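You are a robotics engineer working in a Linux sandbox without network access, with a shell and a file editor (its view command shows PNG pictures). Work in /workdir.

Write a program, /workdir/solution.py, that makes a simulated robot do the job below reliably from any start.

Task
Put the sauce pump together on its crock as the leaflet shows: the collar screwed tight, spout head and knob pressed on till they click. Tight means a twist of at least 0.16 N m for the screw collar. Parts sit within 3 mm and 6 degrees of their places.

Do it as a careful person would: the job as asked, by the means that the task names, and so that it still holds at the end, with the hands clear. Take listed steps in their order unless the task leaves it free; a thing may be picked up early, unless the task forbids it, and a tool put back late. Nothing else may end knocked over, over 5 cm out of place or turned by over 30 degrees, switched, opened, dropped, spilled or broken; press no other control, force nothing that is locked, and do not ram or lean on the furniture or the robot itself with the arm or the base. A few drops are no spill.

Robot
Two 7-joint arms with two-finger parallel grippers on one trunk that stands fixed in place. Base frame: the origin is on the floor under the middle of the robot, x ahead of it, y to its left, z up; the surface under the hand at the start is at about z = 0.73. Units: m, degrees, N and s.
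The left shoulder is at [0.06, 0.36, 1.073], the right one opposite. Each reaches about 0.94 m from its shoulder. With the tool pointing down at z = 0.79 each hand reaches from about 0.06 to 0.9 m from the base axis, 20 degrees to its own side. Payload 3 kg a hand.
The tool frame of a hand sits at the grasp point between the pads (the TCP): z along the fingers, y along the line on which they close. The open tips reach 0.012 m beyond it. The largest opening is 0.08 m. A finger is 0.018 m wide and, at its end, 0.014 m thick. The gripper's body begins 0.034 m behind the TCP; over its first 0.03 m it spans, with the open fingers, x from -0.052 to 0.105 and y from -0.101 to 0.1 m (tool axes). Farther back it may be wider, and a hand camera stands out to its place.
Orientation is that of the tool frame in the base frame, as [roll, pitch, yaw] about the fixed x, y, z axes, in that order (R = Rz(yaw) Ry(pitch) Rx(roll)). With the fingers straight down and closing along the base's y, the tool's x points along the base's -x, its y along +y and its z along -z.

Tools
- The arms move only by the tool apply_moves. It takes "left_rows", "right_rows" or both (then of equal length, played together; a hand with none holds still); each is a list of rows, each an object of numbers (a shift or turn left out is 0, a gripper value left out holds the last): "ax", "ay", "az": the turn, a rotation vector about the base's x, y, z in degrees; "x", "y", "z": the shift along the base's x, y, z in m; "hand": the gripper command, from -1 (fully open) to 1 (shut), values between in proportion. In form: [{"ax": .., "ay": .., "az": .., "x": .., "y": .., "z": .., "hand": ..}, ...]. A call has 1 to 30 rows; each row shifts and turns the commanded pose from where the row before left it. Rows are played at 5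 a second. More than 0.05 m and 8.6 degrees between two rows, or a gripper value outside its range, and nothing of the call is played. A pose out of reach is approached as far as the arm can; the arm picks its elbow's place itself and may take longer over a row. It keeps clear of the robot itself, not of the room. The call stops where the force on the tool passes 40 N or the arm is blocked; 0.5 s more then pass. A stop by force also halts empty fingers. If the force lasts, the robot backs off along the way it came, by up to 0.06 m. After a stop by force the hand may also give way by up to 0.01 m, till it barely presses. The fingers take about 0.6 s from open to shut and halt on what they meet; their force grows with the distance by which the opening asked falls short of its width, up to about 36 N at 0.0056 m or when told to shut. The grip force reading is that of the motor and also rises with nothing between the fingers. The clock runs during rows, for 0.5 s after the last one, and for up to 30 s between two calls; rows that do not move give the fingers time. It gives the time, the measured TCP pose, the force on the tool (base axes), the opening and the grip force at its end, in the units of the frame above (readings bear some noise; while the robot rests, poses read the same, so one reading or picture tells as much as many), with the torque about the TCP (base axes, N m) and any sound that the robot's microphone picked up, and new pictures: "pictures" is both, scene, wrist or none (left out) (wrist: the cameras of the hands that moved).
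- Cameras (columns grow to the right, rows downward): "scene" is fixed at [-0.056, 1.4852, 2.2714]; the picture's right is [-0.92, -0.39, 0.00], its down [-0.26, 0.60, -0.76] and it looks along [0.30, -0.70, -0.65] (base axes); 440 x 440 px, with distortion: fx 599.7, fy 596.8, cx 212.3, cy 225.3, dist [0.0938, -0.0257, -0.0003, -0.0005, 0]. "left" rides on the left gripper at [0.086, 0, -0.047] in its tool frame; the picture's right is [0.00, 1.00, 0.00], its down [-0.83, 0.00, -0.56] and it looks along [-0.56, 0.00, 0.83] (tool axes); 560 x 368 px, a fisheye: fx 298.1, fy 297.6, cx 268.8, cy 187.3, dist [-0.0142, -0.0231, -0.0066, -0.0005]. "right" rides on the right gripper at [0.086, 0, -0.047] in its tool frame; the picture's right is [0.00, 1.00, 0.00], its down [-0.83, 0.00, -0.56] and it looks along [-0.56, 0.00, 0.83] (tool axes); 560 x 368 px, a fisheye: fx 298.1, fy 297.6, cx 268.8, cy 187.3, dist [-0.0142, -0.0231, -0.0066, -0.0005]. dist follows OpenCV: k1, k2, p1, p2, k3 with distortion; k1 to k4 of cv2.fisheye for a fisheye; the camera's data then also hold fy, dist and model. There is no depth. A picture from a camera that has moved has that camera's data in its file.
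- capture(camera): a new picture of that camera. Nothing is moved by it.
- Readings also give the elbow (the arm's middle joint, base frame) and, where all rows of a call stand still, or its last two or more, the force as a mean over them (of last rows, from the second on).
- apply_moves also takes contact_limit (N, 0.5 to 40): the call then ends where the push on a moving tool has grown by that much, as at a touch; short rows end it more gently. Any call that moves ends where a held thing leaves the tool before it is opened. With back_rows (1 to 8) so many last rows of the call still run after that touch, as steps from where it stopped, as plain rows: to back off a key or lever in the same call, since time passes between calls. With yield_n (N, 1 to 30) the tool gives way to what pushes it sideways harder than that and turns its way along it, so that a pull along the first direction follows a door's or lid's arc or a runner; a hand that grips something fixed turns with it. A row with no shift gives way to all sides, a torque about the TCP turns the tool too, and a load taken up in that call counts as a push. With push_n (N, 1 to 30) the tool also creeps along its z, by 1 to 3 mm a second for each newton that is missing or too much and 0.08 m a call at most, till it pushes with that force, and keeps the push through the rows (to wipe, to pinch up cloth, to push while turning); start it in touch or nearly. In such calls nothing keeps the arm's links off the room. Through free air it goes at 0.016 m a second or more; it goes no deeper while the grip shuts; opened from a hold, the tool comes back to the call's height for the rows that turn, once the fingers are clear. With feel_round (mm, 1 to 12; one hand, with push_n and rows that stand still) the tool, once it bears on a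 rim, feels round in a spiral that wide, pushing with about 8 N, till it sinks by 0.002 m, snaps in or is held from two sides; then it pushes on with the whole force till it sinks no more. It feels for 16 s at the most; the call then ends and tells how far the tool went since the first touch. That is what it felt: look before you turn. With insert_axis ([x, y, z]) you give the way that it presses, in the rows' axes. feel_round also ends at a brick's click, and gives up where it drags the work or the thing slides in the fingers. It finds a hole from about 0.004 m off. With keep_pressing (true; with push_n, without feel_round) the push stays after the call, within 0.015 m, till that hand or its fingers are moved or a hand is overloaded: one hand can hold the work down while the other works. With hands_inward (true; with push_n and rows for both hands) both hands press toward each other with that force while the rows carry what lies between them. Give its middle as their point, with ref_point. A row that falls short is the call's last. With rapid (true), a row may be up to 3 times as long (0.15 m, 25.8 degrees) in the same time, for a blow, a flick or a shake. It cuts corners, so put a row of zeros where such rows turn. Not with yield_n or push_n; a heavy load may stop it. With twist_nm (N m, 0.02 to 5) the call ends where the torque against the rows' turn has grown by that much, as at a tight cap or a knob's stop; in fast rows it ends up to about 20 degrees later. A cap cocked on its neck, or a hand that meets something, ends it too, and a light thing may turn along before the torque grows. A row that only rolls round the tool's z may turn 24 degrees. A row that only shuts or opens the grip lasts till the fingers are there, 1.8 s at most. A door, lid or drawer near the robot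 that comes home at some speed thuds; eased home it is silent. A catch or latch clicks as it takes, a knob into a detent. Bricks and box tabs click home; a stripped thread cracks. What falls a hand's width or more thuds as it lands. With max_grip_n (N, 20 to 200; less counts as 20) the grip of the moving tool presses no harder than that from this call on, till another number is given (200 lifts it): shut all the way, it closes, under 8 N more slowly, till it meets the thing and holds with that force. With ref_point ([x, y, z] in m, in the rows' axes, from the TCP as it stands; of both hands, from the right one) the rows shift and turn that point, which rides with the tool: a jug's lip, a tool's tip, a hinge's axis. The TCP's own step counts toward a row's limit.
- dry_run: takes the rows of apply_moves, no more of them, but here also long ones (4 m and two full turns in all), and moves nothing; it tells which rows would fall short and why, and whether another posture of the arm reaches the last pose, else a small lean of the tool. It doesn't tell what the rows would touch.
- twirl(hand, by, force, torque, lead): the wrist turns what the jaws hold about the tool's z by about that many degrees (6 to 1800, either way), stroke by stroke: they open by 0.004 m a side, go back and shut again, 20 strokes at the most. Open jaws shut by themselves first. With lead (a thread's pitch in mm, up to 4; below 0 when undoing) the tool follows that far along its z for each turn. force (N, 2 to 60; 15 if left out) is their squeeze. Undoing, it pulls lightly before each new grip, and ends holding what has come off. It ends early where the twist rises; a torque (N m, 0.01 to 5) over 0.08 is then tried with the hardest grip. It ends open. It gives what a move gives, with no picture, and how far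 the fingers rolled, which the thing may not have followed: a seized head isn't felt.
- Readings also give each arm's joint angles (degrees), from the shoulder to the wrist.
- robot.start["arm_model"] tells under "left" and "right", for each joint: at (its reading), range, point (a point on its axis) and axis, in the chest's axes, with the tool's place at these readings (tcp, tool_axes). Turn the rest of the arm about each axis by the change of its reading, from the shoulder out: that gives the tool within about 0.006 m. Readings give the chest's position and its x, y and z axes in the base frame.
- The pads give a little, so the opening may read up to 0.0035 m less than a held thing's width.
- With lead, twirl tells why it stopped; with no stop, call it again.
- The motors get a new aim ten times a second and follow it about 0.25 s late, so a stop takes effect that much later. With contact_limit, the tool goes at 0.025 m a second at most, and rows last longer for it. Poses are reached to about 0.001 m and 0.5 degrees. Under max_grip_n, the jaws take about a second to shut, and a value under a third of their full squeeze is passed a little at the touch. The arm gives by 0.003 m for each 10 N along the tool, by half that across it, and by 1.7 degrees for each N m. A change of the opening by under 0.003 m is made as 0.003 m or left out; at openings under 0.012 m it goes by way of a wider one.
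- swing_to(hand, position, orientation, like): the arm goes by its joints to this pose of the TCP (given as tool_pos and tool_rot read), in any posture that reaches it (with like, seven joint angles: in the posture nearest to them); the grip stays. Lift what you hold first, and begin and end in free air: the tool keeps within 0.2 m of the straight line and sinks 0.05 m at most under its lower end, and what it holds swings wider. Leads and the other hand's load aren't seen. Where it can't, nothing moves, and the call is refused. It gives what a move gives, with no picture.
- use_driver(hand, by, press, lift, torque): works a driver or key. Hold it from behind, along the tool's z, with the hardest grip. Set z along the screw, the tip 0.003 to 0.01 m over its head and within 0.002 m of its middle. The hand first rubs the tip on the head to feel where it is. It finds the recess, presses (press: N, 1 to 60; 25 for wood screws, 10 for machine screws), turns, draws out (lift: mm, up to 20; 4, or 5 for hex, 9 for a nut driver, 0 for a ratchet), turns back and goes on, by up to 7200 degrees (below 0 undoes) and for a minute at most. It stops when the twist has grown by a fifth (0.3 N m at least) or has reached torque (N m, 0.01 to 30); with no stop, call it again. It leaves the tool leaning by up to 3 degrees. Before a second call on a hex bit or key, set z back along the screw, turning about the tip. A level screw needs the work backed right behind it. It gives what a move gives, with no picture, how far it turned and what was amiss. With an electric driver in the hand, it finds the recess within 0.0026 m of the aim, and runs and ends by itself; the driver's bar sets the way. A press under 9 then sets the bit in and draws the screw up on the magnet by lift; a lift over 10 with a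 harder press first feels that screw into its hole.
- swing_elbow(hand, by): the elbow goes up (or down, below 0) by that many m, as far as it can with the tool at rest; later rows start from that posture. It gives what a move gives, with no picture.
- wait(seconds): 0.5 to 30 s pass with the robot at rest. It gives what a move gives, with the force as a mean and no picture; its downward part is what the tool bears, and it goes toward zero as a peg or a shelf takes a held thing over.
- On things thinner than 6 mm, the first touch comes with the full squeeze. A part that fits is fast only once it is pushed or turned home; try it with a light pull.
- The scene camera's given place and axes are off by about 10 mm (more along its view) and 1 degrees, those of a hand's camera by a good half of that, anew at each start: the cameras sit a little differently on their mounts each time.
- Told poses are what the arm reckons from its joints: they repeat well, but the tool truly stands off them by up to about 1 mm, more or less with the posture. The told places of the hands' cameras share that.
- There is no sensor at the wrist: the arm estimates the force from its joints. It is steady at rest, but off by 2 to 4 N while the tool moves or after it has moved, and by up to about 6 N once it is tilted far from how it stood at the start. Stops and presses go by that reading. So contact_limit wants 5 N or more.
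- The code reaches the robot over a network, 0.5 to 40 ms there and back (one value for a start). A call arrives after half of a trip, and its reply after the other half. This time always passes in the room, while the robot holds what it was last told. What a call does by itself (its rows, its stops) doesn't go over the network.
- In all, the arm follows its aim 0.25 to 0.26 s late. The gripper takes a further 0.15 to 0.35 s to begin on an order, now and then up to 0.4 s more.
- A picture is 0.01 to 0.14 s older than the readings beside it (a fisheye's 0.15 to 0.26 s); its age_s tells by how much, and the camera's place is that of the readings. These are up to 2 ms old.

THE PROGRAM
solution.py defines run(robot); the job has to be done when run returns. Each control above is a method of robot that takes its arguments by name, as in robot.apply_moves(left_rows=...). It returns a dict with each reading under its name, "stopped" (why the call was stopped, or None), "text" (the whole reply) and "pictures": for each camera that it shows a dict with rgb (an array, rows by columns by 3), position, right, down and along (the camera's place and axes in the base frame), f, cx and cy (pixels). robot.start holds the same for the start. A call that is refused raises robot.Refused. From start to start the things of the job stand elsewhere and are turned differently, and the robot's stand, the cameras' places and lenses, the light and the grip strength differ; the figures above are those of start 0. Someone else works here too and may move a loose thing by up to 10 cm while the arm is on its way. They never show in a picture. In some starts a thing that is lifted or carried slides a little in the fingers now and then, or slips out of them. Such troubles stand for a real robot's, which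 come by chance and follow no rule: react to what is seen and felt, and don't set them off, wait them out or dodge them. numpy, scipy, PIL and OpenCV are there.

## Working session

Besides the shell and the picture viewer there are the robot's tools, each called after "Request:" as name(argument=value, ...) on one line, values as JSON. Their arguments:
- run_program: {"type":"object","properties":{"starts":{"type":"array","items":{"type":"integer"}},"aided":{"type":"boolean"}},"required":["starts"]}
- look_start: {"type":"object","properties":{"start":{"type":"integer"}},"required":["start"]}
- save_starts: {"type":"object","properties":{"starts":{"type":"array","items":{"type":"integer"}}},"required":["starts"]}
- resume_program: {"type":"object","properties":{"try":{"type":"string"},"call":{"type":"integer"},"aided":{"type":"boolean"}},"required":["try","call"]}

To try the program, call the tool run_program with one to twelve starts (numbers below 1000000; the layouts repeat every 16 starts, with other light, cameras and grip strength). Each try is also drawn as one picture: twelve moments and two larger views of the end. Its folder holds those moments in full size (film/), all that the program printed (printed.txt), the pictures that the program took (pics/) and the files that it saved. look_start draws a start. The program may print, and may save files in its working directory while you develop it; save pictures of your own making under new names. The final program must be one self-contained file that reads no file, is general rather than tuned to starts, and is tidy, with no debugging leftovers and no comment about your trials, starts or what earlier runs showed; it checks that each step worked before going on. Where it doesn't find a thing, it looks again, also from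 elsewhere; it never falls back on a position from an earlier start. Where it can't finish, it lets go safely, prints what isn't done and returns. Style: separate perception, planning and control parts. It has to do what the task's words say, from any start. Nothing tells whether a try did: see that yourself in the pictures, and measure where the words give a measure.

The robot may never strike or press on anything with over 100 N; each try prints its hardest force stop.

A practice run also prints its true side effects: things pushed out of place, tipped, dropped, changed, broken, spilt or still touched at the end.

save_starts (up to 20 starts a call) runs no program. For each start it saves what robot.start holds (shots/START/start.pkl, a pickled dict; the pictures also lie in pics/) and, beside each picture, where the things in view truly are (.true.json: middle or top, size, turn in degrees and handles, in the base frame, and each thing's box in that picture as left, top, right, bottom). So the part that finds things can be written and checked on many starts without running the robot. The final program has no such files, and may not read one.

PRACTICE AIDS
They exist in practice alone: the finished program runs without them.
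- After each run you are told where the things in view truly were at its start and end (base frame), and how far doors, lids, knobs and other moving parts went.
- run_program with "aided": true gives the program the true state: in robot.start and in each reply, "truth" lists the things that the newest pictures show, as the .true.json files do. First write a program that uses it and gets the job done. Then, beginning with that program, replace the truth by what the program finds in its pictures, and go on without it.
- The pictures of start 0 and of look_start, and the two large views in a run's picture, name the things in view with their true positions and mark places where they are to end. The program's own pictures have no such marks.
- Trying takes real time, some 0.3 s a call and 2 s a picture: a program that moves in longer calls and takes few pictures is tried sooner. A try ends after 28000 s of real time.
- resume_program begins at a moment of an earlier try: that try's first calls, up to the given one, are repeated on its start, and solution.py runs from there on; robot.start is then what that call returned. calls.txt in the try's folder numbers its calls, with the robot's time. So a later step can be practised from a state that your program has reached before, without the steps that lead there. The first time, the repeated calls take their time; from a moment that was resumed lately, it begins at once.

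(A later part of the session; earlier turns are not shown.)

```bash
cd /workdir; cat src/a_head.py src/b_shapes.py src/c_perc.py
```

```text
"""Puts the sauce pump together on its crock.

The file has four parts: the shapes of the pump's parts, perception (finding and measuring them in
the wrist pictures), planning (grasps that are in reach and clear of other things) and control
(arm motions and the assembly steps). Units are metres, degrees and newtons, in the base frame.
"""
import contextlib
import copy
import itertools
from dataclasses import dataclass, field, replace
from functools import cached_property
from operator import itemgetter

import cv2
import numpy as np
from scipy import ndimage
from scipy.spatial.transform import Rotation

TABLE = 0.73
UP = np.array([0.0, 0.0, 1.0])


def turn(axis, degrees):
    return Rotation.from_euler(axis, degrees, degrees=True).as_matrix()


def unit(v):
    return v / (np.linalg.norm(v, axis=-1, keepdims=True) + 1e-12)


def heading(v):
    return float(np.degrees(np.arctan2(v[1], v[0])))


def angle_between(a, b):
    return float(np.degrees(np.arccos(np.clip(np.dot(a, b), -1.0, 1.0))))


def wrap(degrees):
    return (degrees + 180.0) % 360.0 - 180.0


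# ======================================================================================
# Shapes of the parts, each in its own frame: z along its axis, from its underside
# ======================================================================================

@dataclass(frozen=True)
class Shape:
    """A body of revolution, with an optional dome or spout (along x)."""
    name: str
    tubes: tuple = ()       # (inner radius, outer radius, bottom, top)
    dome: tuple = None      # ellipsoid: (radius, height of the middle, half height)
    spout: tuple = ()       # pipes: (radius, start, end)
    tint: tuple = (-0.08, 0.14)     # range of how much redder than the table it looks
    shade: float = 0.0      # how much lighter than the table it looks from afar, as a logarithm
    play: float = 0.001     # how far off the middle of the part below it can sit in the pump
    leans: tuple = ()       # leans at which it comes to rest when it has fallen over, flat or propped up
    marks: tuple = None     # (points, tangents) of edges that stand in for the outline

    @property
    def hull(self):
        """Cylinders (radius, bottom, top) that together enclose the body of revolution."""
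        pieces = [tube[1:] for tube in self.tubes]
        if self.dome:
            radius, middle, half = self.dome
            pieces.append((radius, middle - half, middle + half))
        return pieces

    @property
    def radius(self):
        return max(piece[0] for piece in self.hull)

    @property
    def height(self):
        return max(piece[2] for piece in self.hull)

    def hides(self, eye, points, skin=0.0004):
        """Tells for each point whether the tubes lie between it and the eye."""
        ray = eye - points
        a = ray[:, 0] ** 2 + ray[:, 1] ** 2 + 1e-12
        b = points[:, 0] * ray[:, 0] + points[:, 1] * ray[:, 1]
        c = points[:, 0] ** 2 + points[:, 1] ** 2
        rise = np.where(np.abs(ray[:, 2]) < 1e-9, 1e-9, ray[:, 2])
        hidden = np.zeros(len(points), bool)
        for inner, outer, bottom, top in self.tubes:
            t0, t1 = (bottom + skin - points[:, 2]) / rise, (top - skin - points[:, 2]) / rise
            square = b * b - a * (c - (outer - skin) ** 2)
            root = np.sqrt(np.maximum(square, 0.0))
            enter = np.maximum(np.maximum(np.minimum(t0, t1), (-b - root) / a), 0.0)
            leave = np.minimum(np.minimum(np.maximum(t0, t1), (-b + root) / a), 1.0)
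            widest = np.maximum(c + enter * (2 * b + a * enter), c + leave * (2 * b + a * leave))
            hidden |= (square > 0) & (leave > enter) & ((inner == 0) | (widest > (inner + skin) ** 2))
        return hidden

    def outline(self, eye, step, round_only=False):
        """Points and tangents of the edges seen from the eye, about a step apart."""
        if self.marks:
            self.__dict__['_ids'] = np.zeros(len(self.marks[0]), int)  # DEV
            return self.marks
        curves = []
        for inner, outer, bottom, top in self.tubes:
            rims = [(outer, bottom), (outer, top)] + [(inner, bottom), (inner, top)] * (inner > 0)
            curves += [_circle(z * UP, np.diag([r, r, 0.0])[:2], step) for r, z in rims if self._is_rim(r, z)]
            curves += _flanks(bottom * UP, top * UP, outer, eye, step)
        if self.dome:
            curves.append(_dome_edge(*self.dome, eye, step))
        for radius, start, end in () if round_only else self.spout:
            curves += _flanks(np.array(start), np.array(end), radius, eye, step)
        self.__dict__['_ids'] = np.concatenate([np.full(len(c[0]), i) for i, c in enumerate(curves)])  # DEV
        points, tangents = (np.concatenate(column) for column in zip(*curves))
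        seen = ~self.hides(eye, points)
        self.__dict__['_ids'] = self._ids[seen]  # DEV
        return points[seen], tangents[seen]

    def _is_rim(self, r, z, near=0.0003):
        """Tells whether the profile has an outward corner at this radius and height."""
        if self.dome and abs(z - self.dome[1]) < near:
            return False
        corners = itertools.product((r - near, r + near), (z - near, z + near))
        return sum(any(a < x < b and c < y < d for a, b, c, d in self.tubes) for x, y in corners) == 1


def _circle(centre, axes, step):
    count = int(np.clip(2 * np.pi * np.linalg.norm(axes[0]) / step, 8, 120))
    angle = np.linspace(0, 2 * np.pi, count, endpoint=False)
    cos, sin = np.cos(angle)[:, None], np.sin(angle)[:, None]
    return centre + cos * axes[0] + sin * axes[1], unit(cos * axes[1] - sin * axes[0])


def ring(middle, radius, normal):
    first = unit(np.cross(normal, [0.6, 0.64, 0.48]))
    return _circle(middle, radius * np.array([first, np.cross(normal, first)]), 0.004)[0]


def _flanks(start, end, radius, eye, step):
    """The two straight silhouette lines of a cylinder."""
    along = unit(end - start)
    across = eye - start - along * np.dot(eye - start, along)
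    distance = max(np.linalg.norm(across), 1e-6)
    seen_length = np.linalg.norm(end - start) * distance / np.linalg.norm(eye - (start + end) / 2)
    count = int(round(seen_length / step)) if distance > 1.2 * radius else 0
    cos = min(radius / distance, 1.0)
    spine = start + (end - start) * ((np.arange(count) + 0.5) / max(count, 1))[:, None]
    front, side = across / distance, np.cross(along, across / distance)
    return [(spine + radius * (cos * front + sign * np.sqrt(1 - cos ** 2) * side), np.tile(along, (count, 1)))
            for sign in (-1, 1)]


def _dome_edge(radius, middle, half, eye, step):
    scale = np.array([radius, radius, half])
    sight = (eye - middle * UP) / scale
    distance = np.linalg.norm(sight)
    first = unit(np.cross(sight, UP + 1e-4))
    axes = np.array([first, np.cross(sight / distance, first)]) * np.sqrt(1 - distance ** -2) * scale
    return _circle(middle * UP + sight / distance ** 2 * scale, axes, step)


CROCK = Shape("crock", tubes=((0.047, 0.053, 0.008, 0.105), (0.0, 0.053, 0.0045, 0.008)), tint=(0.08, 0.35))
LID = Shape("lid", tubes=((0.017, 0.0538, 0.0082, 0.0092), (0.017, 0.020, 0.0092, 0.0275),
                          (0.043, 0.0455, 0.0, 0.0082)), shade=-0.5, play=0.0017)
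BARREL = Shape("barrel", tubes=((0.0136, 0.016, 0.001, 0.1118), (0.0136, 0.0195, 0.1118, 0.113),
                                (0.0136, 0.016, 0.113, 0.127)),
               tint=(-0.04, 0.20), shade=-0.25, leans=(68, 78, 88, 98, 108))
BALL = Shape("ball", dome=(0.009, 0.009, 0.009))
SPRING = Shape("spring", tubes=((0.0108, 0.0125, 0.0, 0.060),), shade=-0.15, leans=(70, 80, 90))
PLUNGER = Shape("plunger", tubes=((0.0, 0.0125, 0.0015, 0.015), (0.0, 0.006, 0.015, 0.076),
                                  (0.0, 0.0044, 0.076, 0.088)), shade=-0.3, play=0.0014, leans=(76, 86, 96, 106))
COLLAR = Shape("collar", tubes=((0.021, 0.0247, 0.0013, 0.033), (0.0063, 0.0247, 0.033, 0.0348)),
               shade=-1.2, play=0.0007, leans=(90, 180))
HEAD = Shape("spout head", tubes=((0.005, 0.017, 0.0, 0.010), (0.0, 0.017, 0.010, 0.026), (0.0, 0.0045, 0.026, 0.034)),
             spout=((0.004, (0.019, 0.0, 0.0192), (0.072, 0.0, 0.0192)),
                    (0.004, (0.0725, 0.0, 0.0175), (0.078, 0.0, 0.0085))), shade=0.2, leans=(90, 147))
KNOB = Shape("knob", tubes=((0.005, 0.0195, 0.0, 0.008), (0.0, 0.0195, 0.008, 0.014)), dome=(0.0195, 0.014, 0.006),
             tint=(0.15, 0.80), shade=-0.6, leans=(90, 180))
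SHAPES = (COLLAR, KNOB, BARREL, LID, HEAD, PLUNGER, SPRING, BALL)    # the most distinct first


@dataclass(eq=False)
class Body:
    """A part at a pose."""
    shape: Shape
    pos: np.ndarray
    rot: np.ndarray = field(default_factory=lambda: np.eye(3))

    @property
    def axis(self):
        return self.rot[:, 2]

    @property
    def lean(self):
        return angle_between(self.axis, UP)

    @property
    def fallen(self):
        return self.lean > 45

    @property
    def lies(self):
        """Whether it has fallen over, but not just upside down."""
        return self.fallen and self.lean < 170

    @property
    def middle(self):
        return self.at(self.shape.height / 2)

    @property
    def top(self):
        return max(max(start[2], end[2]) + radius * np.hypot(*unit(end - start)[:2])
                   for start, end, radius in self.cylinders())

    @property
    def bottom(self):
        return min(self.surface()[:, 2].min(), self.pos[2])

    @property
    def heading(self):
        """Where the spout points, or the top end of a part that lies."""
        return heading(self.axis if self.lies else self.rot[:, 0])

    def at(self, height):
        return self.pos + height * self.axis

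    def local(self, points):
        return (points - self.pos) @ self.rot

    def outline(self, eye, step, round_only=False):
        points, tangents = self.shape.outline(self.local(eye), step, round_only)
        return self.pos + points @ self.rot.T, tangents @ self.rot.T

    def hides(self, eye, points):
        return self.shape.hides(self.local(eye), self.local(points))

    def shifted(self, shift):
        return Body(self.shape, self.pos + shift, self.rot)

    def spun(self, degrees):
        return self.turned(turn("z", degrees), self.middle)

    def turned(self, rotation, pivot):
        return Body(self.shape, pivot + rotation @ (self.pos - pivot), rotation @ self.rot)

    def cylinders(self):
        """Cylinders (start, end, radius) that together enclose the body."""
        return ([(self.at(bottom), self.at(top), radius) for radius, bottom, top in self.shape.hull]
                + [(self.pos + self.rot @ start, self.pos + self.rot @ end, radius) for radius, start, end in self.shape.spout])

    def contains(self, points, margin):
        inside = np.zeros(points.shape[:-1], bool)
        for start, end, radius in self.cylinders():
            length, offsets = np.linalg.norm(end - start), points - (start + end) / 2
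            along = offsets @ (end - start) / length
            inside |= (np.abs(along) < length / 2 + margin) & ((offsets ** 2).sum(-1) - along ** 2 < (radius + margin) ** 2)
        return inside

    def beads(self):
        """Discs (middle, radius, normal) strung along the axis and the spout, to stand in for the volume."""
        return [(middle, radius, unit(end - start)) for start, end, radius in self.cylinders()
                for middle in np.linspace(start, end, 2 + int(np.linalg.norm(end - start) / 0.004))]

    def surface(self):
        """Points on the body's outside, a few millimetres apart."""
        return np.concatenate([ring(*bead) for bead in self.beads()])


def on_table(shape, place, degrees=0.0, lean=0.0, spin=0.0):
    """A part that touches the table, with its middle over a place."""
    body = Body(shape, np.zeros(3), turn("ZYZ", [degrees, lean, spin]))
    return body.shifted([*(place - body.middle)[:2], TABLE - body.bottom])


def rest_poses(shape):
    """The ways in which a dropped part may stand or lie, on the table or on something flat."""
    for lean in (0, *shape.leans):
        headings = range(0, 360, 6) if shape.spout or lean % 180 else [0]
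        for spin, lift in itertools.product((-78, 78) if shape.spout and lean else [0], (0.0, 0.006)):
            body = on_table(shape, UP, 0.0, lean, spin).shifted(lift * UP)
            yield from (body.spun(degrees) for degrees in headings)

# ======================================================================================
# Perception
# ======================================================================================

PAD_MIDDLE = np.array([0.0, 0.0, 0.005])


def finger_boxes(opening):
    """The two fingers as boxes ((x0, x1), (y0, y1), (z0, z1)) in the tool frame."""
    half = opening / 2
    sizes = ((0.009, 0.015, -0.010, 0.012), (0.010, 0.022, -0.020, -0.010), (0.011, 0.027, -0.034, -0.020))
    return [((-x, x), (sign * half, sign * (half + thick)), (z0, z1))
            for sign in (-1, 1) for x, thick, z0, z1 in sizes]


@dataclass
class Mount:
    """How a wrist camera truly sits: shift and turn (radians) from its told place, in its own axes."""
    error: np.ndarray = field(default_factory=lambda: np.zeros(6))
    spread: np.ndarray = field(default_factory=lambda: np.array([0.005] * 3 + [0.015] * 3))
    table_hue: np.ndarray = None


class View:
    """One wrist picture, with its camera and the edge field that the shapes are matched against."""

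    def __init__(self, picture, mount, tool_pos, tool_rot, opening, load=None):
        self.mount, self.tool_pos, self.tool_rot, self.opening, self.load = mount, tool_pos, tool_rot, opening, load
        self.told_eye = np.array(picture["position"], float)
        self.told_axes = Rotation.from_matrix([picture[k] for k in ("right", "down", "along")]).as_matrix()
        self.focal = np.array([picture["f"], picture["fy"]], np.float32)
        self.centre = np.array([picture["cx"], picture["cy"]], np.float32)
        self.lens = [float(k) for k in picture["dist"]]
        self.rgb = cv2.GaussianBlur(np.asarray(picture["rgb"], np.float32), (0, 0), 0.8)
        self.tone, self.light = np.sqrt(self.rgb + 4), np.log(self.rgb.mean(2) + 8)
        red, green, blue = np.log(cv2.GaussianBlur(self.rgb, (0, 0), 0.8) + 8).transpose(2, 0, 1)
        self.hue = np.dstack([green - (red + blue) / 2, red - blue])
        gx, gy = (cv2.Scharr(self.tone, -1, *order) / 32 for order in ((1, 0), (0, 1)))
        xx, yy, xy = (cv2.GaussianBlur(p.sum(2), (0, 0), 0.6) for p in (gx * gx, gy * gy, gx * gy))
        self.faint = max(0.10, 2.5 * float(np.sqrt(np.percentile(xx + yy, 30))))
        self.directions = np.dstack([xx - yy, 2 * xy]) / (xx + yy + self.faint ** 2)[..., None]
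        self.update()

    def update(self):
        """Takes over the mount's present calibration."""
        self.eye = self.told_eye + self.mount.error[:3] @ self.told_axes
        self.axes = Rotation.from_rotvec(self.mount.error[3:]).as_matrix().T @ self.told_axes
        rows, columns = np.indices(self.rgb.shape[:2])
        usable = (np.hypot(columns - self.centre[0], rows - self.centre[1]) < 280) & (rows < 335)
        usable = np.pad(usable[2:-2, 2:-2], 2).astype(np.uint8)
        margin = 0.001 + self.mount.spread[:3].max()
        for box in finger_boxes(self.opening):
            corners = itertools.product(*[(min(side) - margin, max(side) + margin) for side in box])
            self.blank(usable, self.tool_pos + np.array(list(corners)) @ self.tool_rot.T)
        self.usable = usable * cv2.erode(self.clear_of([self.load] if self.load else []), np.ones((5, 5)))

    @cached_property
    def green(self):
        """A mask of the pixels that have the table's colour."""
        alike = (np.abs(self.hue - self.mount.table_hue) < [0.04, 0.08]).all(2)
        return (alike & (self.light > np.median(self.light) - 0.8)).astype(np.uint8)

    @cached_property
    def table_light(self):
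        return np.median(self.light[self.green > 0] if self.green.any() else self.light)

    def blank(self, mask, points):
        cv2.fillConvexPoly(mask, cv2.convexHull(np.round(self.project(points)).astype(np.int32)), 0)

    def clear_of(self, bodies):
        """A mask of the pixels that none of the bodies covers."""
        mask = np.ones(self.rgb.shape[:2], np.uint8)
        for start, end, radius in itertools.chain.from_iterable(body.cylinders() for body in bodies):
            self.blank(mask, np.vstack([ring(middle, radius, unit(end - start)) for middle in np.linspace(start, end, 4)]))
        return mask

    def project(self, points):
        q = (points - self.eye.astype(points.dtype)) @ self.axes.T.astype(points.dtype)
        r = np.hypot(q[..., 0], q[..., 1]) + 1e-9
        angle = np.minimum(np.arctan2(r, q[..., 2]), 1.3)
        a2, (k1, k2, k3, k4) = angle * angle, self.lens
        scale = angle * (1 + a2 * (k1 + a2 * (k2 + a2 * (k3 + a2 * k4)))) / r
        return q[..., :2] * scale[..., None] * self.focal + self.centre

    def rays(self, pixels):
        flat = cv2.fisheye.undistortPoints(((pixels - self.centre) / self.focal)[None], np.eye(3), np.array(self.lens))[0]
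        return unit(np.insert(flat, 2, 1.0, axis=1)) @ self.axes

    def unmasked(self):
        """The same view with the fingers and what they hold left in."""
        view = copy.copy(self)
        view.usable = np.pad(np.ones_like(self.usable)[2:-2, 2:-2], 2)
        return view

    def slopes(self, points, normals):
        """How many pixels each point moves along its normal for a metre along each of the base's axes."""
        pixels = self.project(points)
        return np.stack([((self.project(points + 1e-5 * e) - pixels) * normals).sum(1) / 1e-5 for e in np.eye(3)], 1)

    def edges_of(self, body, pixels_apart, round_only=False, hiders=()):
        """The body's visible edge points, with their pixels and their normals in the picture."""
        step = pixels_apart * np.linalg.norm(body.middle - self.eye) / self.focal[0]
        points, tangents = body.outline(self.eye, step, round_only)
        self._ids = body.shape._ids  # DEV
        for other in hiders:
            if other is not body:
                seen = ~other.hides(self.eye, points)
                points, tangents = points[seen], tangents[seen]
                self._ids = self._ids[seen]  # DEV
        pixels = self.project(points)
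        along = unit(self.project(points + 1e-4 * tangents) - pixels)
        return points, pixels, along[:, ::-1] * [1, -1]

    def field(self, covered=()):
        """Edge directions and a weight for each pixel, without those that the given bodies cover."""
        usable = self.usable * self.clear_of(covered)
        return np.dstack([self.directions, np.ones_like(usable)]) * usable[..., None]


def sample(image, pixels, mode=cv2.INTER_LINEAR):
    """The image's values at an array of pixels with two leading dimensions; zero outside."""
    return cv2.remap(image, np.ascontiguousarray(pixels, np.float32), None, mode)


def votes(body, views, fields, shifts, pixels_apart=3, round_only=False, hiders=()):
    """Per view and shift of the body: the edge points that the picture bears out, and those it can judge."""
    agreeing, judged = np.zeros((2, len(views), len(shifts)))
    for i, (view, edge_field) in enumerate(zip(views, fields)):
        points, _, normals = view.edges_of(body, pixels_apart, round_only, hiders)
        if len(points):
            seen = sample(edge_field, view.project((points + shifts[:, None]).astype(np.float32)))
            agreeing[i] = seen[..., 0] @ (normals[:, 0] ** 2 - normals[:, 1] ** 2)
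            agreeing[i] += seen[..., 1] @ (2 * normals.prod(1))
            judged[i] = 0.92 * seen[..., 2].sum(1) + 0.08 * len(points)
    return agreeing, judged


def match(body, views, fields=None, shifts=np.zeros((1, 3)), **options):
    """For each shift of the body, how well its edges agree with the pictures (0 to 1)."""
    agreeing, judged = votes(body, views, fields or [view.field() for view in views], shifts, **options)
    return agreeing.sum(0) / (judged.sum(0) + 1)


def scan(body, views, fields, area, slack=0.0, round_only=False, cell=0.003, tile=20):
    """Tries the body all over an area ((x0, x1), (y0, y1)); gives the best places with their scores."""
    body = body.shifted(-body.middle * [1, 1, 0])
    xs, ys = (np.arange(low, high, cell) for low, high in area)
    agreeing, judged = np.zeros((2, len(views), len(xs), len(ys)))
    for i, j in itertools.product(range(0, len(xs), tile), range(0, len(ys), tile)):
        grid = np.stack(np.meshgrid(xs[i:i + tile], ys[j:j + tile], 0.0, indexing="ij"), -1)[:, :, 0]
        middle = grid.mean((0, 1))
        counts = votes(body.shifted(middle), views, fields, grid.reshape(-1, 3) - middle, 6, round_only)
        for total, count in zip((agreeing, judged), counts):
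            total[:, i:i + tile, j:j + tile] = count.reshape(len(views), *grid.shape[:2])
    if slack:
        width = 1 + 2 * round(slack / cell)
        agreeing = ndimage.uniform_filter(ndimage.maximum_filter(agreeing, (1, width, width)), (1, width, width))
    score = agreeing.sum(0) / (judged.sum(0) + 1)
    peaks = np.argwhere(score == ndimage.maximum_filter(score, 7))
    peaks = sorted(peaks, key=lambda peak: -score[tuple(peak)])[:16]
    return [(score[i, j], body.shifted([xs[i], ys[j], 0.0])) for i, j in peaks]


def edge_offsets(view, body, reach, hiders):
    """Searches across the body's edges for the picture's; gives the points, normals and offsets found."""
    points, pixels, normals = view.edges_of(body, 3, hiders=hiders)
    if not len(points):
        return points, normals, np.zeros(0), 0
    steps = np.arange(-reach - 0.5, reach + 0.6, 0.25)
    lines = pixels[:, None] + steps[:, None] * normals[:, None]
    across, along = 0.6 * normals[:, None], 0.6 * normals[:, None, ::-1] * [1, -1]

    def change(offset):
        ahead, behind = (sample(view.tone, lines + s * offset, cv2.INTER_CUBIC) for s in (1, -1))
        return np.linalg.norm(ahead - behind, axis=2) / 1.2

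    slope, skew = change(across), change(along)
    before, here, after = slope[:, :-2], slope[:, 1:-1], slope[:, 2:]
    merit = (here >= before) * (here > after) * (here > view.faint) * (here > 1.5 * skew[:, 1:-1])
    merit = merit * np.sqrt(here) * np.exp(-0.7 * (steps[1:-1] / reach) ** 2)
    pick = (np.arange(len(points)), merit.argmax(1))
    bend = before[pick] - 2 * here[pick] + after[pick] - 1e-9
    offsets = steps[1:-1][pick[1]] + 0.125 * (before[pick] - after[pick]) / bend
    judged = sample(view.usable, lines, cv2.INTER_NEAREST).min(1) > 0
    found = judged & (merit[pick] > 0)
    view._ids = view._ids[found]  # DEV
    return points[found], normals[found], offsets[found], judged.sum()


def quality(body, views, hiders=()):
    """The share of the body's visible edges that lie sharply on edges of the pictures."""
    results = [edge_offsets(view, body, 2, hiders) for view in views]
    return sum(np.exp(-(r[2] / 1.1) ** 2).sum() for r in results) / (sum(r[3] for r in results) + 10)


def colouring(body, views, hiders=()):
    """How much redder and how much lighter than the table the body looks."""
    values = []
    for view in views:
        points = np.array([middle for middle, _, _ in body.beads()])
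        points = points[~np.any([other.hides(view.eye, points) for other in hiders if other is not body]
                                + [np.zeros(len(points), bool)], 0)]
        if len(points):
            pixels = view.project(points)[None]
            seen = sample(view.usable, pixels, cv2.INTER_NEAREST) > 0
            redder = sample(view.hue, pixels)[seen][:, 1] - view.mount.table_hue[1]
            values.extend(zip(redder, sample(view.light, pixels)[seen] - view.table_light))
    return np.median(values, 0) if values else np.zeros(2)


@dataclass
class Unknown:
    """A body to be fitted, with how far it may shift and turn (radians) along the given axes."""
    body: Body
    spread: np.ndarray
    axes: np.ndarray = field(default_factory=lambda: np.eye(3))
    pivot: np.ndarray = None


def resting(body, lift=0.0003):
    """A body that may slide and spin on its support."""
    spin = 0.3 if body.shape.spout or body.lies else 1e-4
    return Unknown(body, np.array([0.02, 0.02, lift, 1e-4, 1e-4, spin]))


def fit(unknowns, views, reaches, hiders=(), calibrate=False):
    """Moves the bodies, and on request the cameras' mounts, till the edges lie on the pictures'."""
    mounts = list({id(view.mount): view.mount for view in views}.values()) if calibrate else []
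    spread = np.concatenate([u.spread for u in unknowns] + [m.spread for m in mounts])
    hiders = [u.body for u in unknowns] + list(hiders)
    pivots = [u.body.pos.copy() if u.pivot is None else u.pivot.copy() for u in unknowns]
    moved = np.zeros(len(spread))
    for reach in reaches:
        blocks, offsets = [], []
        for view, (i, unknown) in itertools.product(views, enumerate(unknowns)):
            points, normals, found, _ = edge_offsets(view, unknown.body, reach, hiders)
            slope = view.slopes(points, normals)
            block = np.zeros((len(points), len(spread)))
            block[:, 6 * i:6 * i + 6] = np.hstack([slope @ unknown.axes,
                                                   np.cross(points - pivots[i], slope) @ unknown.axes])
            for j, mount in enumerate(mounts, len(unknowns)):
                if mount is view.mount:
                    block[:, 6 * j:6 * j + 6] = -np.hstack([slope @ view.axes.T,
                                                            np.cross(points - view.eye, slope) @ view.axes.T])
            blocks.append(block)
            offsets.append(found)
        jacobian, offsets = np.vstack(blocks), np.concatenate(offsets)
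        step = np.zeros(len(spread))
        for _ in range(4):
            weight = 0.5 / (1 + ((offsets - jacobian @ step) / max(0.5, reach / 3)) ** 2)
            information = (jacobian.T * weight) @ jacobian + np.diag(spread ** -2)
            step = np.linalg.solve(information, (jacobian.T * weight) @ offsets - moved / spread ** 2)
        moved += step
        for unknown, pivot, change in zip(unknowns, pivots, step.reshape(-1, 6)):
            shift, rotation = unknown.axes @ change[:3], Rotation.from_rotvec(unknown.axes @ change[3:]).as_matrix()
            after = unknown.body.turned(rotation, pivot).shifted(shift)
            unknown.body.pos, unknown.body.rot = after.pos, after.rot
            pivot += shift
        for mount, change in zip(mounts, step.reshape(-1, 6)[len(unknowns):]):
            mount.error = mount.error + change
        for view in views if calibrate else ():
            view.update()
    return np.sqrt(np.diag(np.linalg.inv(information))).reshape(-1, 6)


def table_grid(area, cell):
    return np.stack(np.meshgrid(*(np.arange(low, high, cell) for low, high in area), TABLE, indexing="ij"), -1)[:, :, 0]


def learn_table_hue(mount, views):
    """The table's colour as this camera sees it: the commonest in the middle of the work area."""
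    grid, hues = table_grid(((0.5, 0.8), (-0.22, 0.22)), 0.006), []
    for view in views:
        if view.mount is mount:
            pixels = view.project(grid)
            fair = (sample(view.usable, pixels, cv2.INTER_NEAREST) > 0) & (sample(view.rgb, pixels).max(2) < 248)
            hues.append(sample(view.hue, pixels)[fair])
    mount.table_hue = np.median(np.vstack(hues), 0)
```

```bash
cd /workdir; cat src/d_find.py
```

```text
WORK_AREA = ((0.42, 0.94), (-0.44, 0.44))
WIDE_AREA = ((0.34, 1.00), (-0.56, 0.56))
CONE = Shape("cone", tubes=((0.017, 0.020, 0.015, 0.027), (0.053, 0.055, 0.0, 0.001)))
PRESENT, CERTAIN = 0.40, 0.47


def off_colour(body, views, others):
    """How far the body's tint and shade in the pictures are from its shape's."""
    (low, high), (tint, shade) = body.shape.tint, colouring(body, views, others)
    return max(low - tint, tint - high, 0.0), abs(shade - body.shape.shade)


def likeness(body, views, others=()):
    """How much the pictures look like this body at this pose: about 0.3 where it isn't, 0.7 where it is."""
    edges = (match(body, views, hiders=others)[0] + quality(body, views, others)) / 2
    return edges - 1.5 * off_colour(body, views, others)[0]


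def columns(bodies):
    """Upright columns (x, y, radius, top) that stand on the table and together cover the bodies."""
    tops = {}
    for middle, radius, normal in itertools.chain.from_iterable(body.beads() for body in bodies):
        key = (round(middle[0], 3), round(middle[1], 3), radius)
        tops[key] = max(tops.get(key, 0.0), middle[2] + radius * np.hypot(*normal[:2]))
    return np.array([key + (top,) for key, top in tops.items()]).reshape(-1, 4)


def gap(points, solids):
    """How far each point is from the nearest of the columns; below zero inside."""
    aside = np.hypot(points[:, :1] - solids[:, 0], points[:, 1:2] - solids[:, 1]) - solids[:, 2]
    above = points[:, 2:] - solids[:, 3]
    outside = np.hypot(np.maximum(aside, 0.0), np.maximum(above, 0.0))
    return (outside + np.minimum(np.maximum(aside, above), 0.0)).min(1, initial=1.0)


def bare_table(views, bodies, grid):
    """Tells for each point of a grid whether bare table shows there in a fair share of the pictures."""
    bare, seen = np.zeros((2,) + grid.shape[:2])
    for view in views:
        pixels = view.project(grid)
        visible = sample(view.usable * view.clear_of(bodies), pixels, cv2.INTER_NEAREST) > 0
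        visible &= unit(view.eye - grid)[..., 2] > 0.45
        bare += visible & (sample(view.green, pixels, cv2.INTER_NEAREST) > 0)
        seen += visible
    return bare >= np.maximum(1, 0.4 * seen)


def oddness(body, views, others):
    """What speaks against a standing find: a wrong colour, or no bare table round it."""
    bare = bare_table(views, others + [body], ring(body.pos, body.shape.radius + 0.012, UP)[None]).mean()
    off_tint, off_shade = off_colour(body, views, others)
    return 1.5 * off_tint + max(off_shade - 0.3, 0.0) + max(0.4 - bare, 0.0)


def find_standing(shape, views, others, area):
    """The likeliest pose of a part that stands on bare table, with its likeness."""
    fields, solids, found = [view.field(others) for view in views], columns(others), [(0.0, None)]
    for _, body in scan(on_table(shape, UP), views, fields, area, round_only=True):
        if shape.spout:
            body = max((body.spun(a) for a in range(0, 360, 5)),
                       key=lambda spun: match(spun, views, fields, pixels_apart=6)[0])
        fit([resting(body)], views, (3, 2, 1.5), others)
        score = likeness(body, views, others)
        if shape is LID and measure_resting(Body(CONE, body.pos), views, others)[0] > score:
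            continue
        if gap(body.middle[None], solids)[0] > 0.005:
            found.append((score - oddness(body, views, others), body))
    trace("cands", shape.name, [round(float(s), 2) for s, _ in sorted(found, key=lambda f: -f[0])[:3]])  # DEV
    return max(found, key=itemgetter(0))


def new_things(views, earlier, bodies):
    """Places with edges that are neither the bodies' nor in earlier pictures from the same stations."""
    grid = table_grid(WIDE_AREA, 0.002) + 0.015 * UP
    gained, seen = np.zeros((2,) + grid.shape[:2])
    for view, old in itertools.product(views, earlier):
        if np.linalg.norm(view.told_eye - old.told_eye) < 0.01:
            now = view.field() * cv2.erode(view.clear_of(bodies), np.ones((13, 13)))[..., None]
            now, before = sample(now, view.project(grid)), old.field()
            before = cv2.dilate(np.linalg.norm(before[..., :2], axis=2) + 1 - before[..., 2], np.ones((5, 5)))
            gain = np.linalg.norm(now[..., :2], axis=2) - sample(before, old.project(grid)) - 0.2
            weight = unit(view.eye - grid)[..., 2] ** 2
            gained += weight * np.maximum(gain, 0.0)
            seen += weight * now[..., 2]
    news = ndimage.gaussian_filter(gained / (seen + 0.5), 7)
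    peaks = (news == ndimage.maximum_filter(news, 41)) & (news > 0.01)
    trace("news", [(p[:2].round(2).tolist(), round(float(s), 3)) for s, p in sorted(zip(news[peaks], grid[peaks]), key=lambda x: -x[0])[:5]])  # DEV
    return list(grid[peaks][np.argsort(-news[peaks])[:4]])


def find_dropped(shape, views, others, places):
    """The likeliest pose of a part that has come to rest in any way near one of the places, with its likeness."""
    reach, solids, found = 0.02 + shape.height / 3, columns(others), [(0.0, None)]
    for place in places:
        near = sorted(views, key=lambda view: -unit(place - view.eye) @ (view.axes[2] - UP))[:7]
        fields, area = [view.field(others) for view in near], [(x - reach, x + reach) for x in place[:2]]
        peaks = [scan(body, near, fields, area, tile=50)[0] for body in rest_poses(shape)]
        peaks = [(score, body) for score, body in peaks if gap(body.middle[None], solids)[0] > 0.005]
        for _, body in sorted(peaks, key=itemgetter(0), reverse=True)[:12]:
            spread = np.array([0.02, 0.02, 0.003, 0.1, 0.1, 0.3])
            fit([Unknown(body, spread, pivot=body.middle)], views, (4, 3, 2, 1.5), others)
            doubt = min(8 * abs(body.bottom - TABLE), 0.04) + max(off_colour(body, views, others)[1] - 0.6, 0.0)
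            found.append((likeness(body, views, others) - doubt, body))
    trace("dropped", shape.name, [(round(float(s), 2), b.middle.round(3).tolist(), round(b.lean), round(b.heading)) for s, b in sorted(found[1:], key=lambda f: -f[0])[:40:4][:4]])  # DEV
    return max(found, key=itemgetter(0))


def best_shift(body, views, hiders, radius, cell=0.0015):
    """The level shift within a radius that brings the body's edges best onto the pictures'."""
    steps = np.arange(-radius, radius + cell / 2, cell)
    shifts = np.array([[x, y, 0.0] for x in steps for y in steps])
    score = match(body, views, None, shifts, pixels_apart=5, hiders=hiders)
    return shifts[np.argmax(score - 0.03 * np.linalg.norm(shifts, axis=1) / radius)]


def measure_resting(body, views, others):
    """A closer measurement of a part on the table that is about where it was, with its likeness."""
    tries = [body.shifted(shift) for shift in (0.0, best_shift(body, views, others, 0.009))]
    for found in tries:
        fit([resting(found, 0.0005)], views, (4, 3, 2, 1.5), others)
    return max(((likeness(found, views, others), found) for found in tries), key=itemgetter(0))


def portrait(body, view):
    """The held part's edges just where this picture shows them, laid onto its surface."""
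    view = view.unmasked()
    area = np.zeros_like(view.usable)
    cv2.fillConvexPoly(area, cv2.convexHull(np.round(view.project(body.surface())).astype(np.int32)), 1)
    grey = view.tone.mean(2)
    gx, gy = ((cv2.Scharr(grey, -1, *order) * 10).astype(np.int16) for order in ((1, 0), (0, 1)))
    ridges = cv2.Canny(gx, gy, 400 * view.faint, 600 * view.faint, L2gradient=True) > 0
    rows, columns = np.nonzero(ridges & (cv2.dilate(area, np.ones((7, 7))) * view.usable > 0))
    rows, columns = (index[::1 + len(index) // 900] for index in (rows, columns))
    rays = view.rays(np.stack([columns, rows], 1).astype(float))
    steps = view.eye + np.arange(0.04, 0.23, 0.001)[:, None, None] * rays
    hits, near = body.contains(steps, 0.0006), (steps - view.tool_pos) @ view.tool_rot
    fingers = np.any([np.all((near > np.min(box, 1) - 0.0005) & (near < np.max(box, 1) + 0.0005), -1)
                      for box in finger_boxes(view.opening + 0.003)], 0)
    first = (hits | fingers).argmax(0), np.arange(len(rays))
    angle = np.arctan2(*view.directions[rows, columns].T[::-1]) / 2
    tangents = np.stack([-np.sin(angle), np.cos(angle)], 1) @ view.axes[:2]
    marks = body.local(steps[first][hits[first]]), (tangents @ body.rot)[hits[first]]
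    points, normals, offsets, _ = edge_offsets(view, replace(body, shape=replace(body.shape, marks=marks)), 1, ())
    slopes = view.slopes(points, normals)
    points = points + slopes * (offsets / (slopes ** 2).sum(1))[:, None]
    return replace(body.shape, marks=(body.local(points), unit(np.cross(slopes, points - view.eye)) @ body.rot))


def measure_held(body, looks, view):
    """Measures a part between the fingers, which may have slid or swung there, with the share of edges found."""
    view = view.unmasked()
    pads, edge_field = view.tool_pos + view.tool_rot @ PAD_MIDDLE, [view.field()]
    slides = np.array([[x, 0.0, z] for x in np.arange(-10, 11) for z in np.arange(-6, 21)]) / 1000
    tries = [(1.0, replace(body, shape=looks))]
    for swing in range(-30, 31, 2) if looks.tubes else [0]:
        swung = tries[0][1].turned(view.tool_rot @ turn("y", swing) @ view.tool_rot.T, pads)
        score = match(swung, [view], edge_field, slides @ view.tool_rot.T)
        score -= 5 * np.linalg.norm(slides, axis=1) + 0.003 * abs(swing)
        tries.append((score.max(), swung.shifted(view.tool_rot @ slides[score.argmax()])))
    results = []
    spread = [0.0005, 0.0002, 0.001, 0.002, 0.02, 0.03 if looks.spout else 1e-4]
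    for _, found in sorted(tries, key=itemgetter(0), reverse=True)[:5]:
        found = found.shifted(0.0)
        fit([Unknown(found, np.array(spread), view.tool_rot, pads)], [view], (2, 1.5, 1.5))
        score = quality(found, [view])
        doubt = min(30 * np.linalg.norm(found.pos - body.pos), 0.08)
        results.append((score - doubt, score, replace(found, shape=body.shape)))
    return max(results, key=itemgetter(0))[1:]


def find_label(crock, views, hiders, half_width=47.5):
    """The heading of the crock's dark label, and how clearly its side edges were seen."""
    angles = np.arange(0, 360, 0.5)
    normals = np.stack([np.cos(np.radians(angles)), np.sin(np.radians(angles)), 0 * angles], 1)
    heights = np.array([0.040, 0.044, 0.055, 0.072, 0.074, 0.026, 0.030, 0.084, 0.090])
    wall = crock.pos + (CROCK.radius + 0.0005) * normals + heights[:, None, None] * UP
    dark, steps, weights = np.zeros((3, len(angles)))
    for view in views:
        pixels = view.project(wall)
        seen = sample(view.usable, pixels, cv2.INTER_NEAREST) > 0
        for other in hiders:
            seen &= ~other.hides(view.eye, wall.reshape(-1, 3)).reshape(seen.shape)
        facing = (unit(view.eye - wall[2]) * normals).sum(1)
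        weight = np.clip(facing - 0.15, 0.0, 0.3) / 0.3 * ndimage.minimum_filter1d(seen.all(0), 9, mode="wrap")
        light = sample(view.light, pixels)
        darkness = np.clip(light[5:].mean(0) - light[:5].mean(0), -0.2, 1.2)
        dark += weight * darkness
        steps += weight * 8 * ndimage.gaussian_filter1d(darkness, 3, order=1, mode="wrap")
        weights += weight
    half = int(2 * half_width)
    cover = ndimage.uniform_filter1d((dark - 0.3 * weights) / (weights + 0.2), 2 * half + 1, mode="wrap")
    steps = steps / np.maximum(weights, 1.0)
    edges = np.roll(steps, half) - np.roll(steps, -half)
    near = np.abs(wrap(angles - angles[cover.argmax()])) < 15
    best = np.argmax(np.where(near, edges, -np.inf))
    return float(wrap(angles[best])), float(edges[best])


def bore_sign(shape, barrel, view):
    """How strongly a picture down the barrel shows the ball, as a light disc, or the spring,
    as a ring of glints that covers the barrel's dark floor."""
    circle = unit(ring(np.zeros(3), 0.04, UP))
    offsets = np.array([[x, y, 0.0] for x, y in itertools.product(np.linspace(-0.0025, 0.0025, 13), repeat=2)])

    def light(height, radius):
        return sample(view.light, view.project(barrel.at(height) + offsets[:, None] + radius * circle))

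    if shape is BALL:
        middle = (light(0.004, 0.0148) - light(0.004, 0.0128)).mean(1).argmax()
        return np.median((light(0.012, 0.0058) - light(0.012, 0.0095))[middle])
    glints = np.clip(light(0.084, 0.0115) - np.maximum(light(0.084, 0.0101), light(0.084, 0.0129)), 0.0, 0.3)
    floor = np.median(light(0.004, 0.016) - light(0.004, 0.012), 1)
    return 2 * glints.mean(1).max() - 0.25 * floor.max()


class Clutter:
    """Where the table isn't bare, apart from the pump's parts. Such things are taken to be low at
    their edges and to rise inward, like the leaflets."""
    AREA, CELL, EDGE_HEIGHT = ((0.30, 1.16), (-0.62, 0.62)), 0.004, 0.035

    def __init__(self, views, bodies):
        grid = table_grid(self.AREA, self.CELL)
        free = np.all([bare_table(views, bodies, grid + lift * UP) for lift in (0.0, 0.025)], 0)
        free = ndimage.binary_opening(free, iterations=2)
        free |= (gap(grid.reshape(-1, 3), columns(bodies)) < 0.016).reshape(free.shape)
        free |= ~ndimage.binary_opening(~free)
        self.room = ndimage.distance_transform_edt(free) * self.CELL
        free |= (np.cumsum(free, 0) == 0) & free.any(0)
        self.edge = (ndimage.distance_transform_edt(free) - ndimage.distance_transform_edt(~free)) * self.CELL

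    def lookup(self, values, points):
        cells = (points[:, :2] - [low for low, _ in self.AREA]) / self.CELL
        return ndimage.map_coordinates(values, cells.T, order=1, mode="nearest")

    def nearness(self, points):
        """How far the low points keep from the things, and how deep any point may lie in them."""
        edge, height = self.lookup(self.edge, points), points[:, 2] - TABLE
        depth = np.minimum(self.EDGE_HEIGHT - 1.5 * edge, 0.28) - height
        return edge[height < self.EDGE_HEIGHT].min(initial=1.0), depth[edge < 0].max(initial=0.0)


class Scene:
    """What is known of the table: the pump so far (crock first), the loose parts and the clutter."""

    def __init__(self):
        self.pump, self.loose, self.clutter = [], {}, None
        self.label = 0.0
        self.first_views = []   # the first pictures that showed all parts; the cameras are calibrated by them

    def bodies(self, without=None):
        return [body for body in self.pump + list(self.loose.values()) if body.shape is not without]

    def fitted(self, shape):
        return next(body for body in self.pump if body.shape is shape)

    def has(self, shape):
        return any(body.shape is shape for body in self.pump)

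    def whole_pump(self):
        """The round parts of the pump so far as one body."""
        crock = self.pump[0]
        tubes = [(inner, outer, bottom + body.pos[2] - crock.pos[2], top + body.pos[2] - crock.pos[2])
                 for body in self.pump for inner, outer, bottom, top in body.shape.tubes]
        return Body(Shape("pump", tubes=tuple(tubes), tint=(-1.0, 1.0)), crock.pos)

    def calibrate(self, views, bodies, reaches):
        fit([resting(body) for body in bodies], views, reaches, calibrate=True)

    def first_calibration(self, views):
        """Finds the two most distinct parts with the cameras as told, and corrects the mounts by them."""
        mounts, landmarks = {id(view.mount): view.mount for view in views}.values(), []
        for mount in mounts:
            mount.error, mount.spread = Mount().error, Mount().spread
        for view in views:
            view.update()
        for shape in (CROCK, COLLAR):
            fields = [view.field(landmarks) for view in views]
            landmarks.append(scan(Body(shape, TABLE * UP), views, fields, WORK_AREA, slack=0.009)[0][1])
        self.calibrate(views, landmarks, (12, 10, 8, 6, 4, 3, 2))
        self.pump = landmarks[:1]
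        for mount in mounts:
            mount.spread = np.array([0.001] * 3 + [0.004] * 3)
            learn_table_hue(mount, views)
        for view in views:
            view.update()

    def take_stock(self, views, shapes, area, handled=None):
        """Finds the pump and the given loose parts anew in pictures of the whole table; tells if it found all."""
        self.loose, doubtful = {}, {}
        if not self.first_views:
            self.first_calibration(views)
        pump_found = self.find_pump(views) > PRESENT
        for shape in (shape for shape in SHAPES if shape in shapes):
            score, body = find_standing(shape, views, self.bodies(), area)
            if self.first_views and (score < CERTAIN or shape is handled):
                doubtful[shape] = score, body
            elif score > PRESENT:
                self.loose[shape] = body
                if not self.first_views:
                    self.calibrate(views, self.bodies(), (4, 3, 2, 1.5))
        for shape, (score, body) in doubtful.items():
            places = new_things(views, self.first_views, self.bodies()) + ([body.middle] if score > PRESENT else [])
            dropped = find_dropped(shape, views, self.bodies(), places)
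            score, body = dropped if dropped[0] > score + 0.02 else (score, body)
            if score > PRESENT:
                self.loose[shape] = body
        self.clutter = Clutter(views, self.bodies())
        self.label = find_label(self.pump[0], views, self.loose.values())[0]
        complete = pump_found and len(self.loose) == len(shapes)
        if complete and not self.first_views:
            self.first_views = views
        return complete

    def find_pump(self, views):
        """Searches the work area for the pump and measures it; tells its likeness."""
        whole = self.whole_pump()
        _, found = scan(whole, views, [view.field() for view in views], WORK_AREA)[0]
        self.pump = [body.shifted(found.pos - whole.pos) for body in self.pump]
        return self.measure_pump(views)

    def measure_pump(self, views):
        """Measures the pump, which is about where it was, each part from the one below; tells its likeness."""
        hiders, whole = list(self.loose.values()), self.whole_pump()
        whole = whole.shifted(best_shift(whole, views, hiders, 0.009))
        fit([resting(whole, 0.0005)], views, (4, 3), hiders)
        score = likeness(whole, views, hiders)
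        if score > PRESENT:
            self.pump = [body.shifted((whole.pos - body.pos) * [1, 1, 0]) for body in self.pump]
            for i, body in enumerate(self.pump):
                shift = self.off_centre(body, views, hiders + self.pump[:i] + self.pump[i + 1:])
                self.pump[i:] = [upper.shifted(shift) for upper in self.pump[i:]]
        return score

    @staticmethod
    def off_centre(body, views, hiders):
        """How far a part of the pump sits off the middle, within its play; also measures a spout's heading."""
        found = body.shifted(best_shift(body, views, hiders, body.shape.play, body.shape.play / 3))
        spread = [0.0005, 0.0005, 0.0002, 1e-4, 1e-4, 0.1 if body.shape.spout else 1e-4]
        fit([Unknown(found, np.array(spread))], views, (3, 2, 1.5) if body.shape.spout else (1.5, 1.5), hiders)
        shift, body.rot = (found.pos - body.pos) * [1, 1, 0], found.rot
        return unit(shift) * min(np.linalg.norm(shift), body.shape.play)

    def measure_height(self, views):
        """Measures how high the pump's newest part sits, taking it to be centred; also tells its likeness."""
        body, others = self.pump[-1], self.bodies(without=self.pump[-1].shape)
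        lifts = np.arange(-0.012, 0.0121, 0.0005)[:, None] * UP
        score = match(body, views, None, lifts, hiders=others) - 5 * np.abs(lifts[:, 2])
        found = body.shifted(lifts[score.argmax()])
        fit([Unknown(found, np.array([0.0005, 0.0005, 0.003, 1e-4, 1e-4, 1e-4]))], views, (2, 1.5), others)
        return found.pos[2], likeness(found, views, others)

    def measure_spout(self, views):
        """Measures the heading of the spout on the pump."""
        head, others, fields = self.fitted(HEAD), self.bodies(without=HEAD), [view.field() for view in views]
        found = max((head.spun(degrees) for degrees in range(0, 360, 3)),
                    key=lambda spun: match(spun, views, fields, pixels_apart=5, hiders=others)[0])
        fit([Unknown(found, np.array([0.0005, 0.0005, 0.0005, 1e-4, 1e-4, 0.1]))], views, (3, 2, 1.5), others)
        head.rot = found.rot
        return head.heading

    def note_fitted(self, body, views, leeway):
        """Adds a part to the pump if the pictures show it there, at about its height; tells whether they do."""
        before, self.pump = self.pump, self.pump + [body]
        if self.measure_pump(views) > PRESENT:
            if body.shape.spout:
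                self.measure_spout(views)
            height, score = self.measure_height(views)
            compare(f"  seated {score:.2f} dz {(height - body.pos[2]) * 1000:.1f}", self.pump[-1])  # DEV
            if score > CERTAIN and abs(height - body.pos[2]) < leeway:
                return True
        self.pump = before
        return False
```

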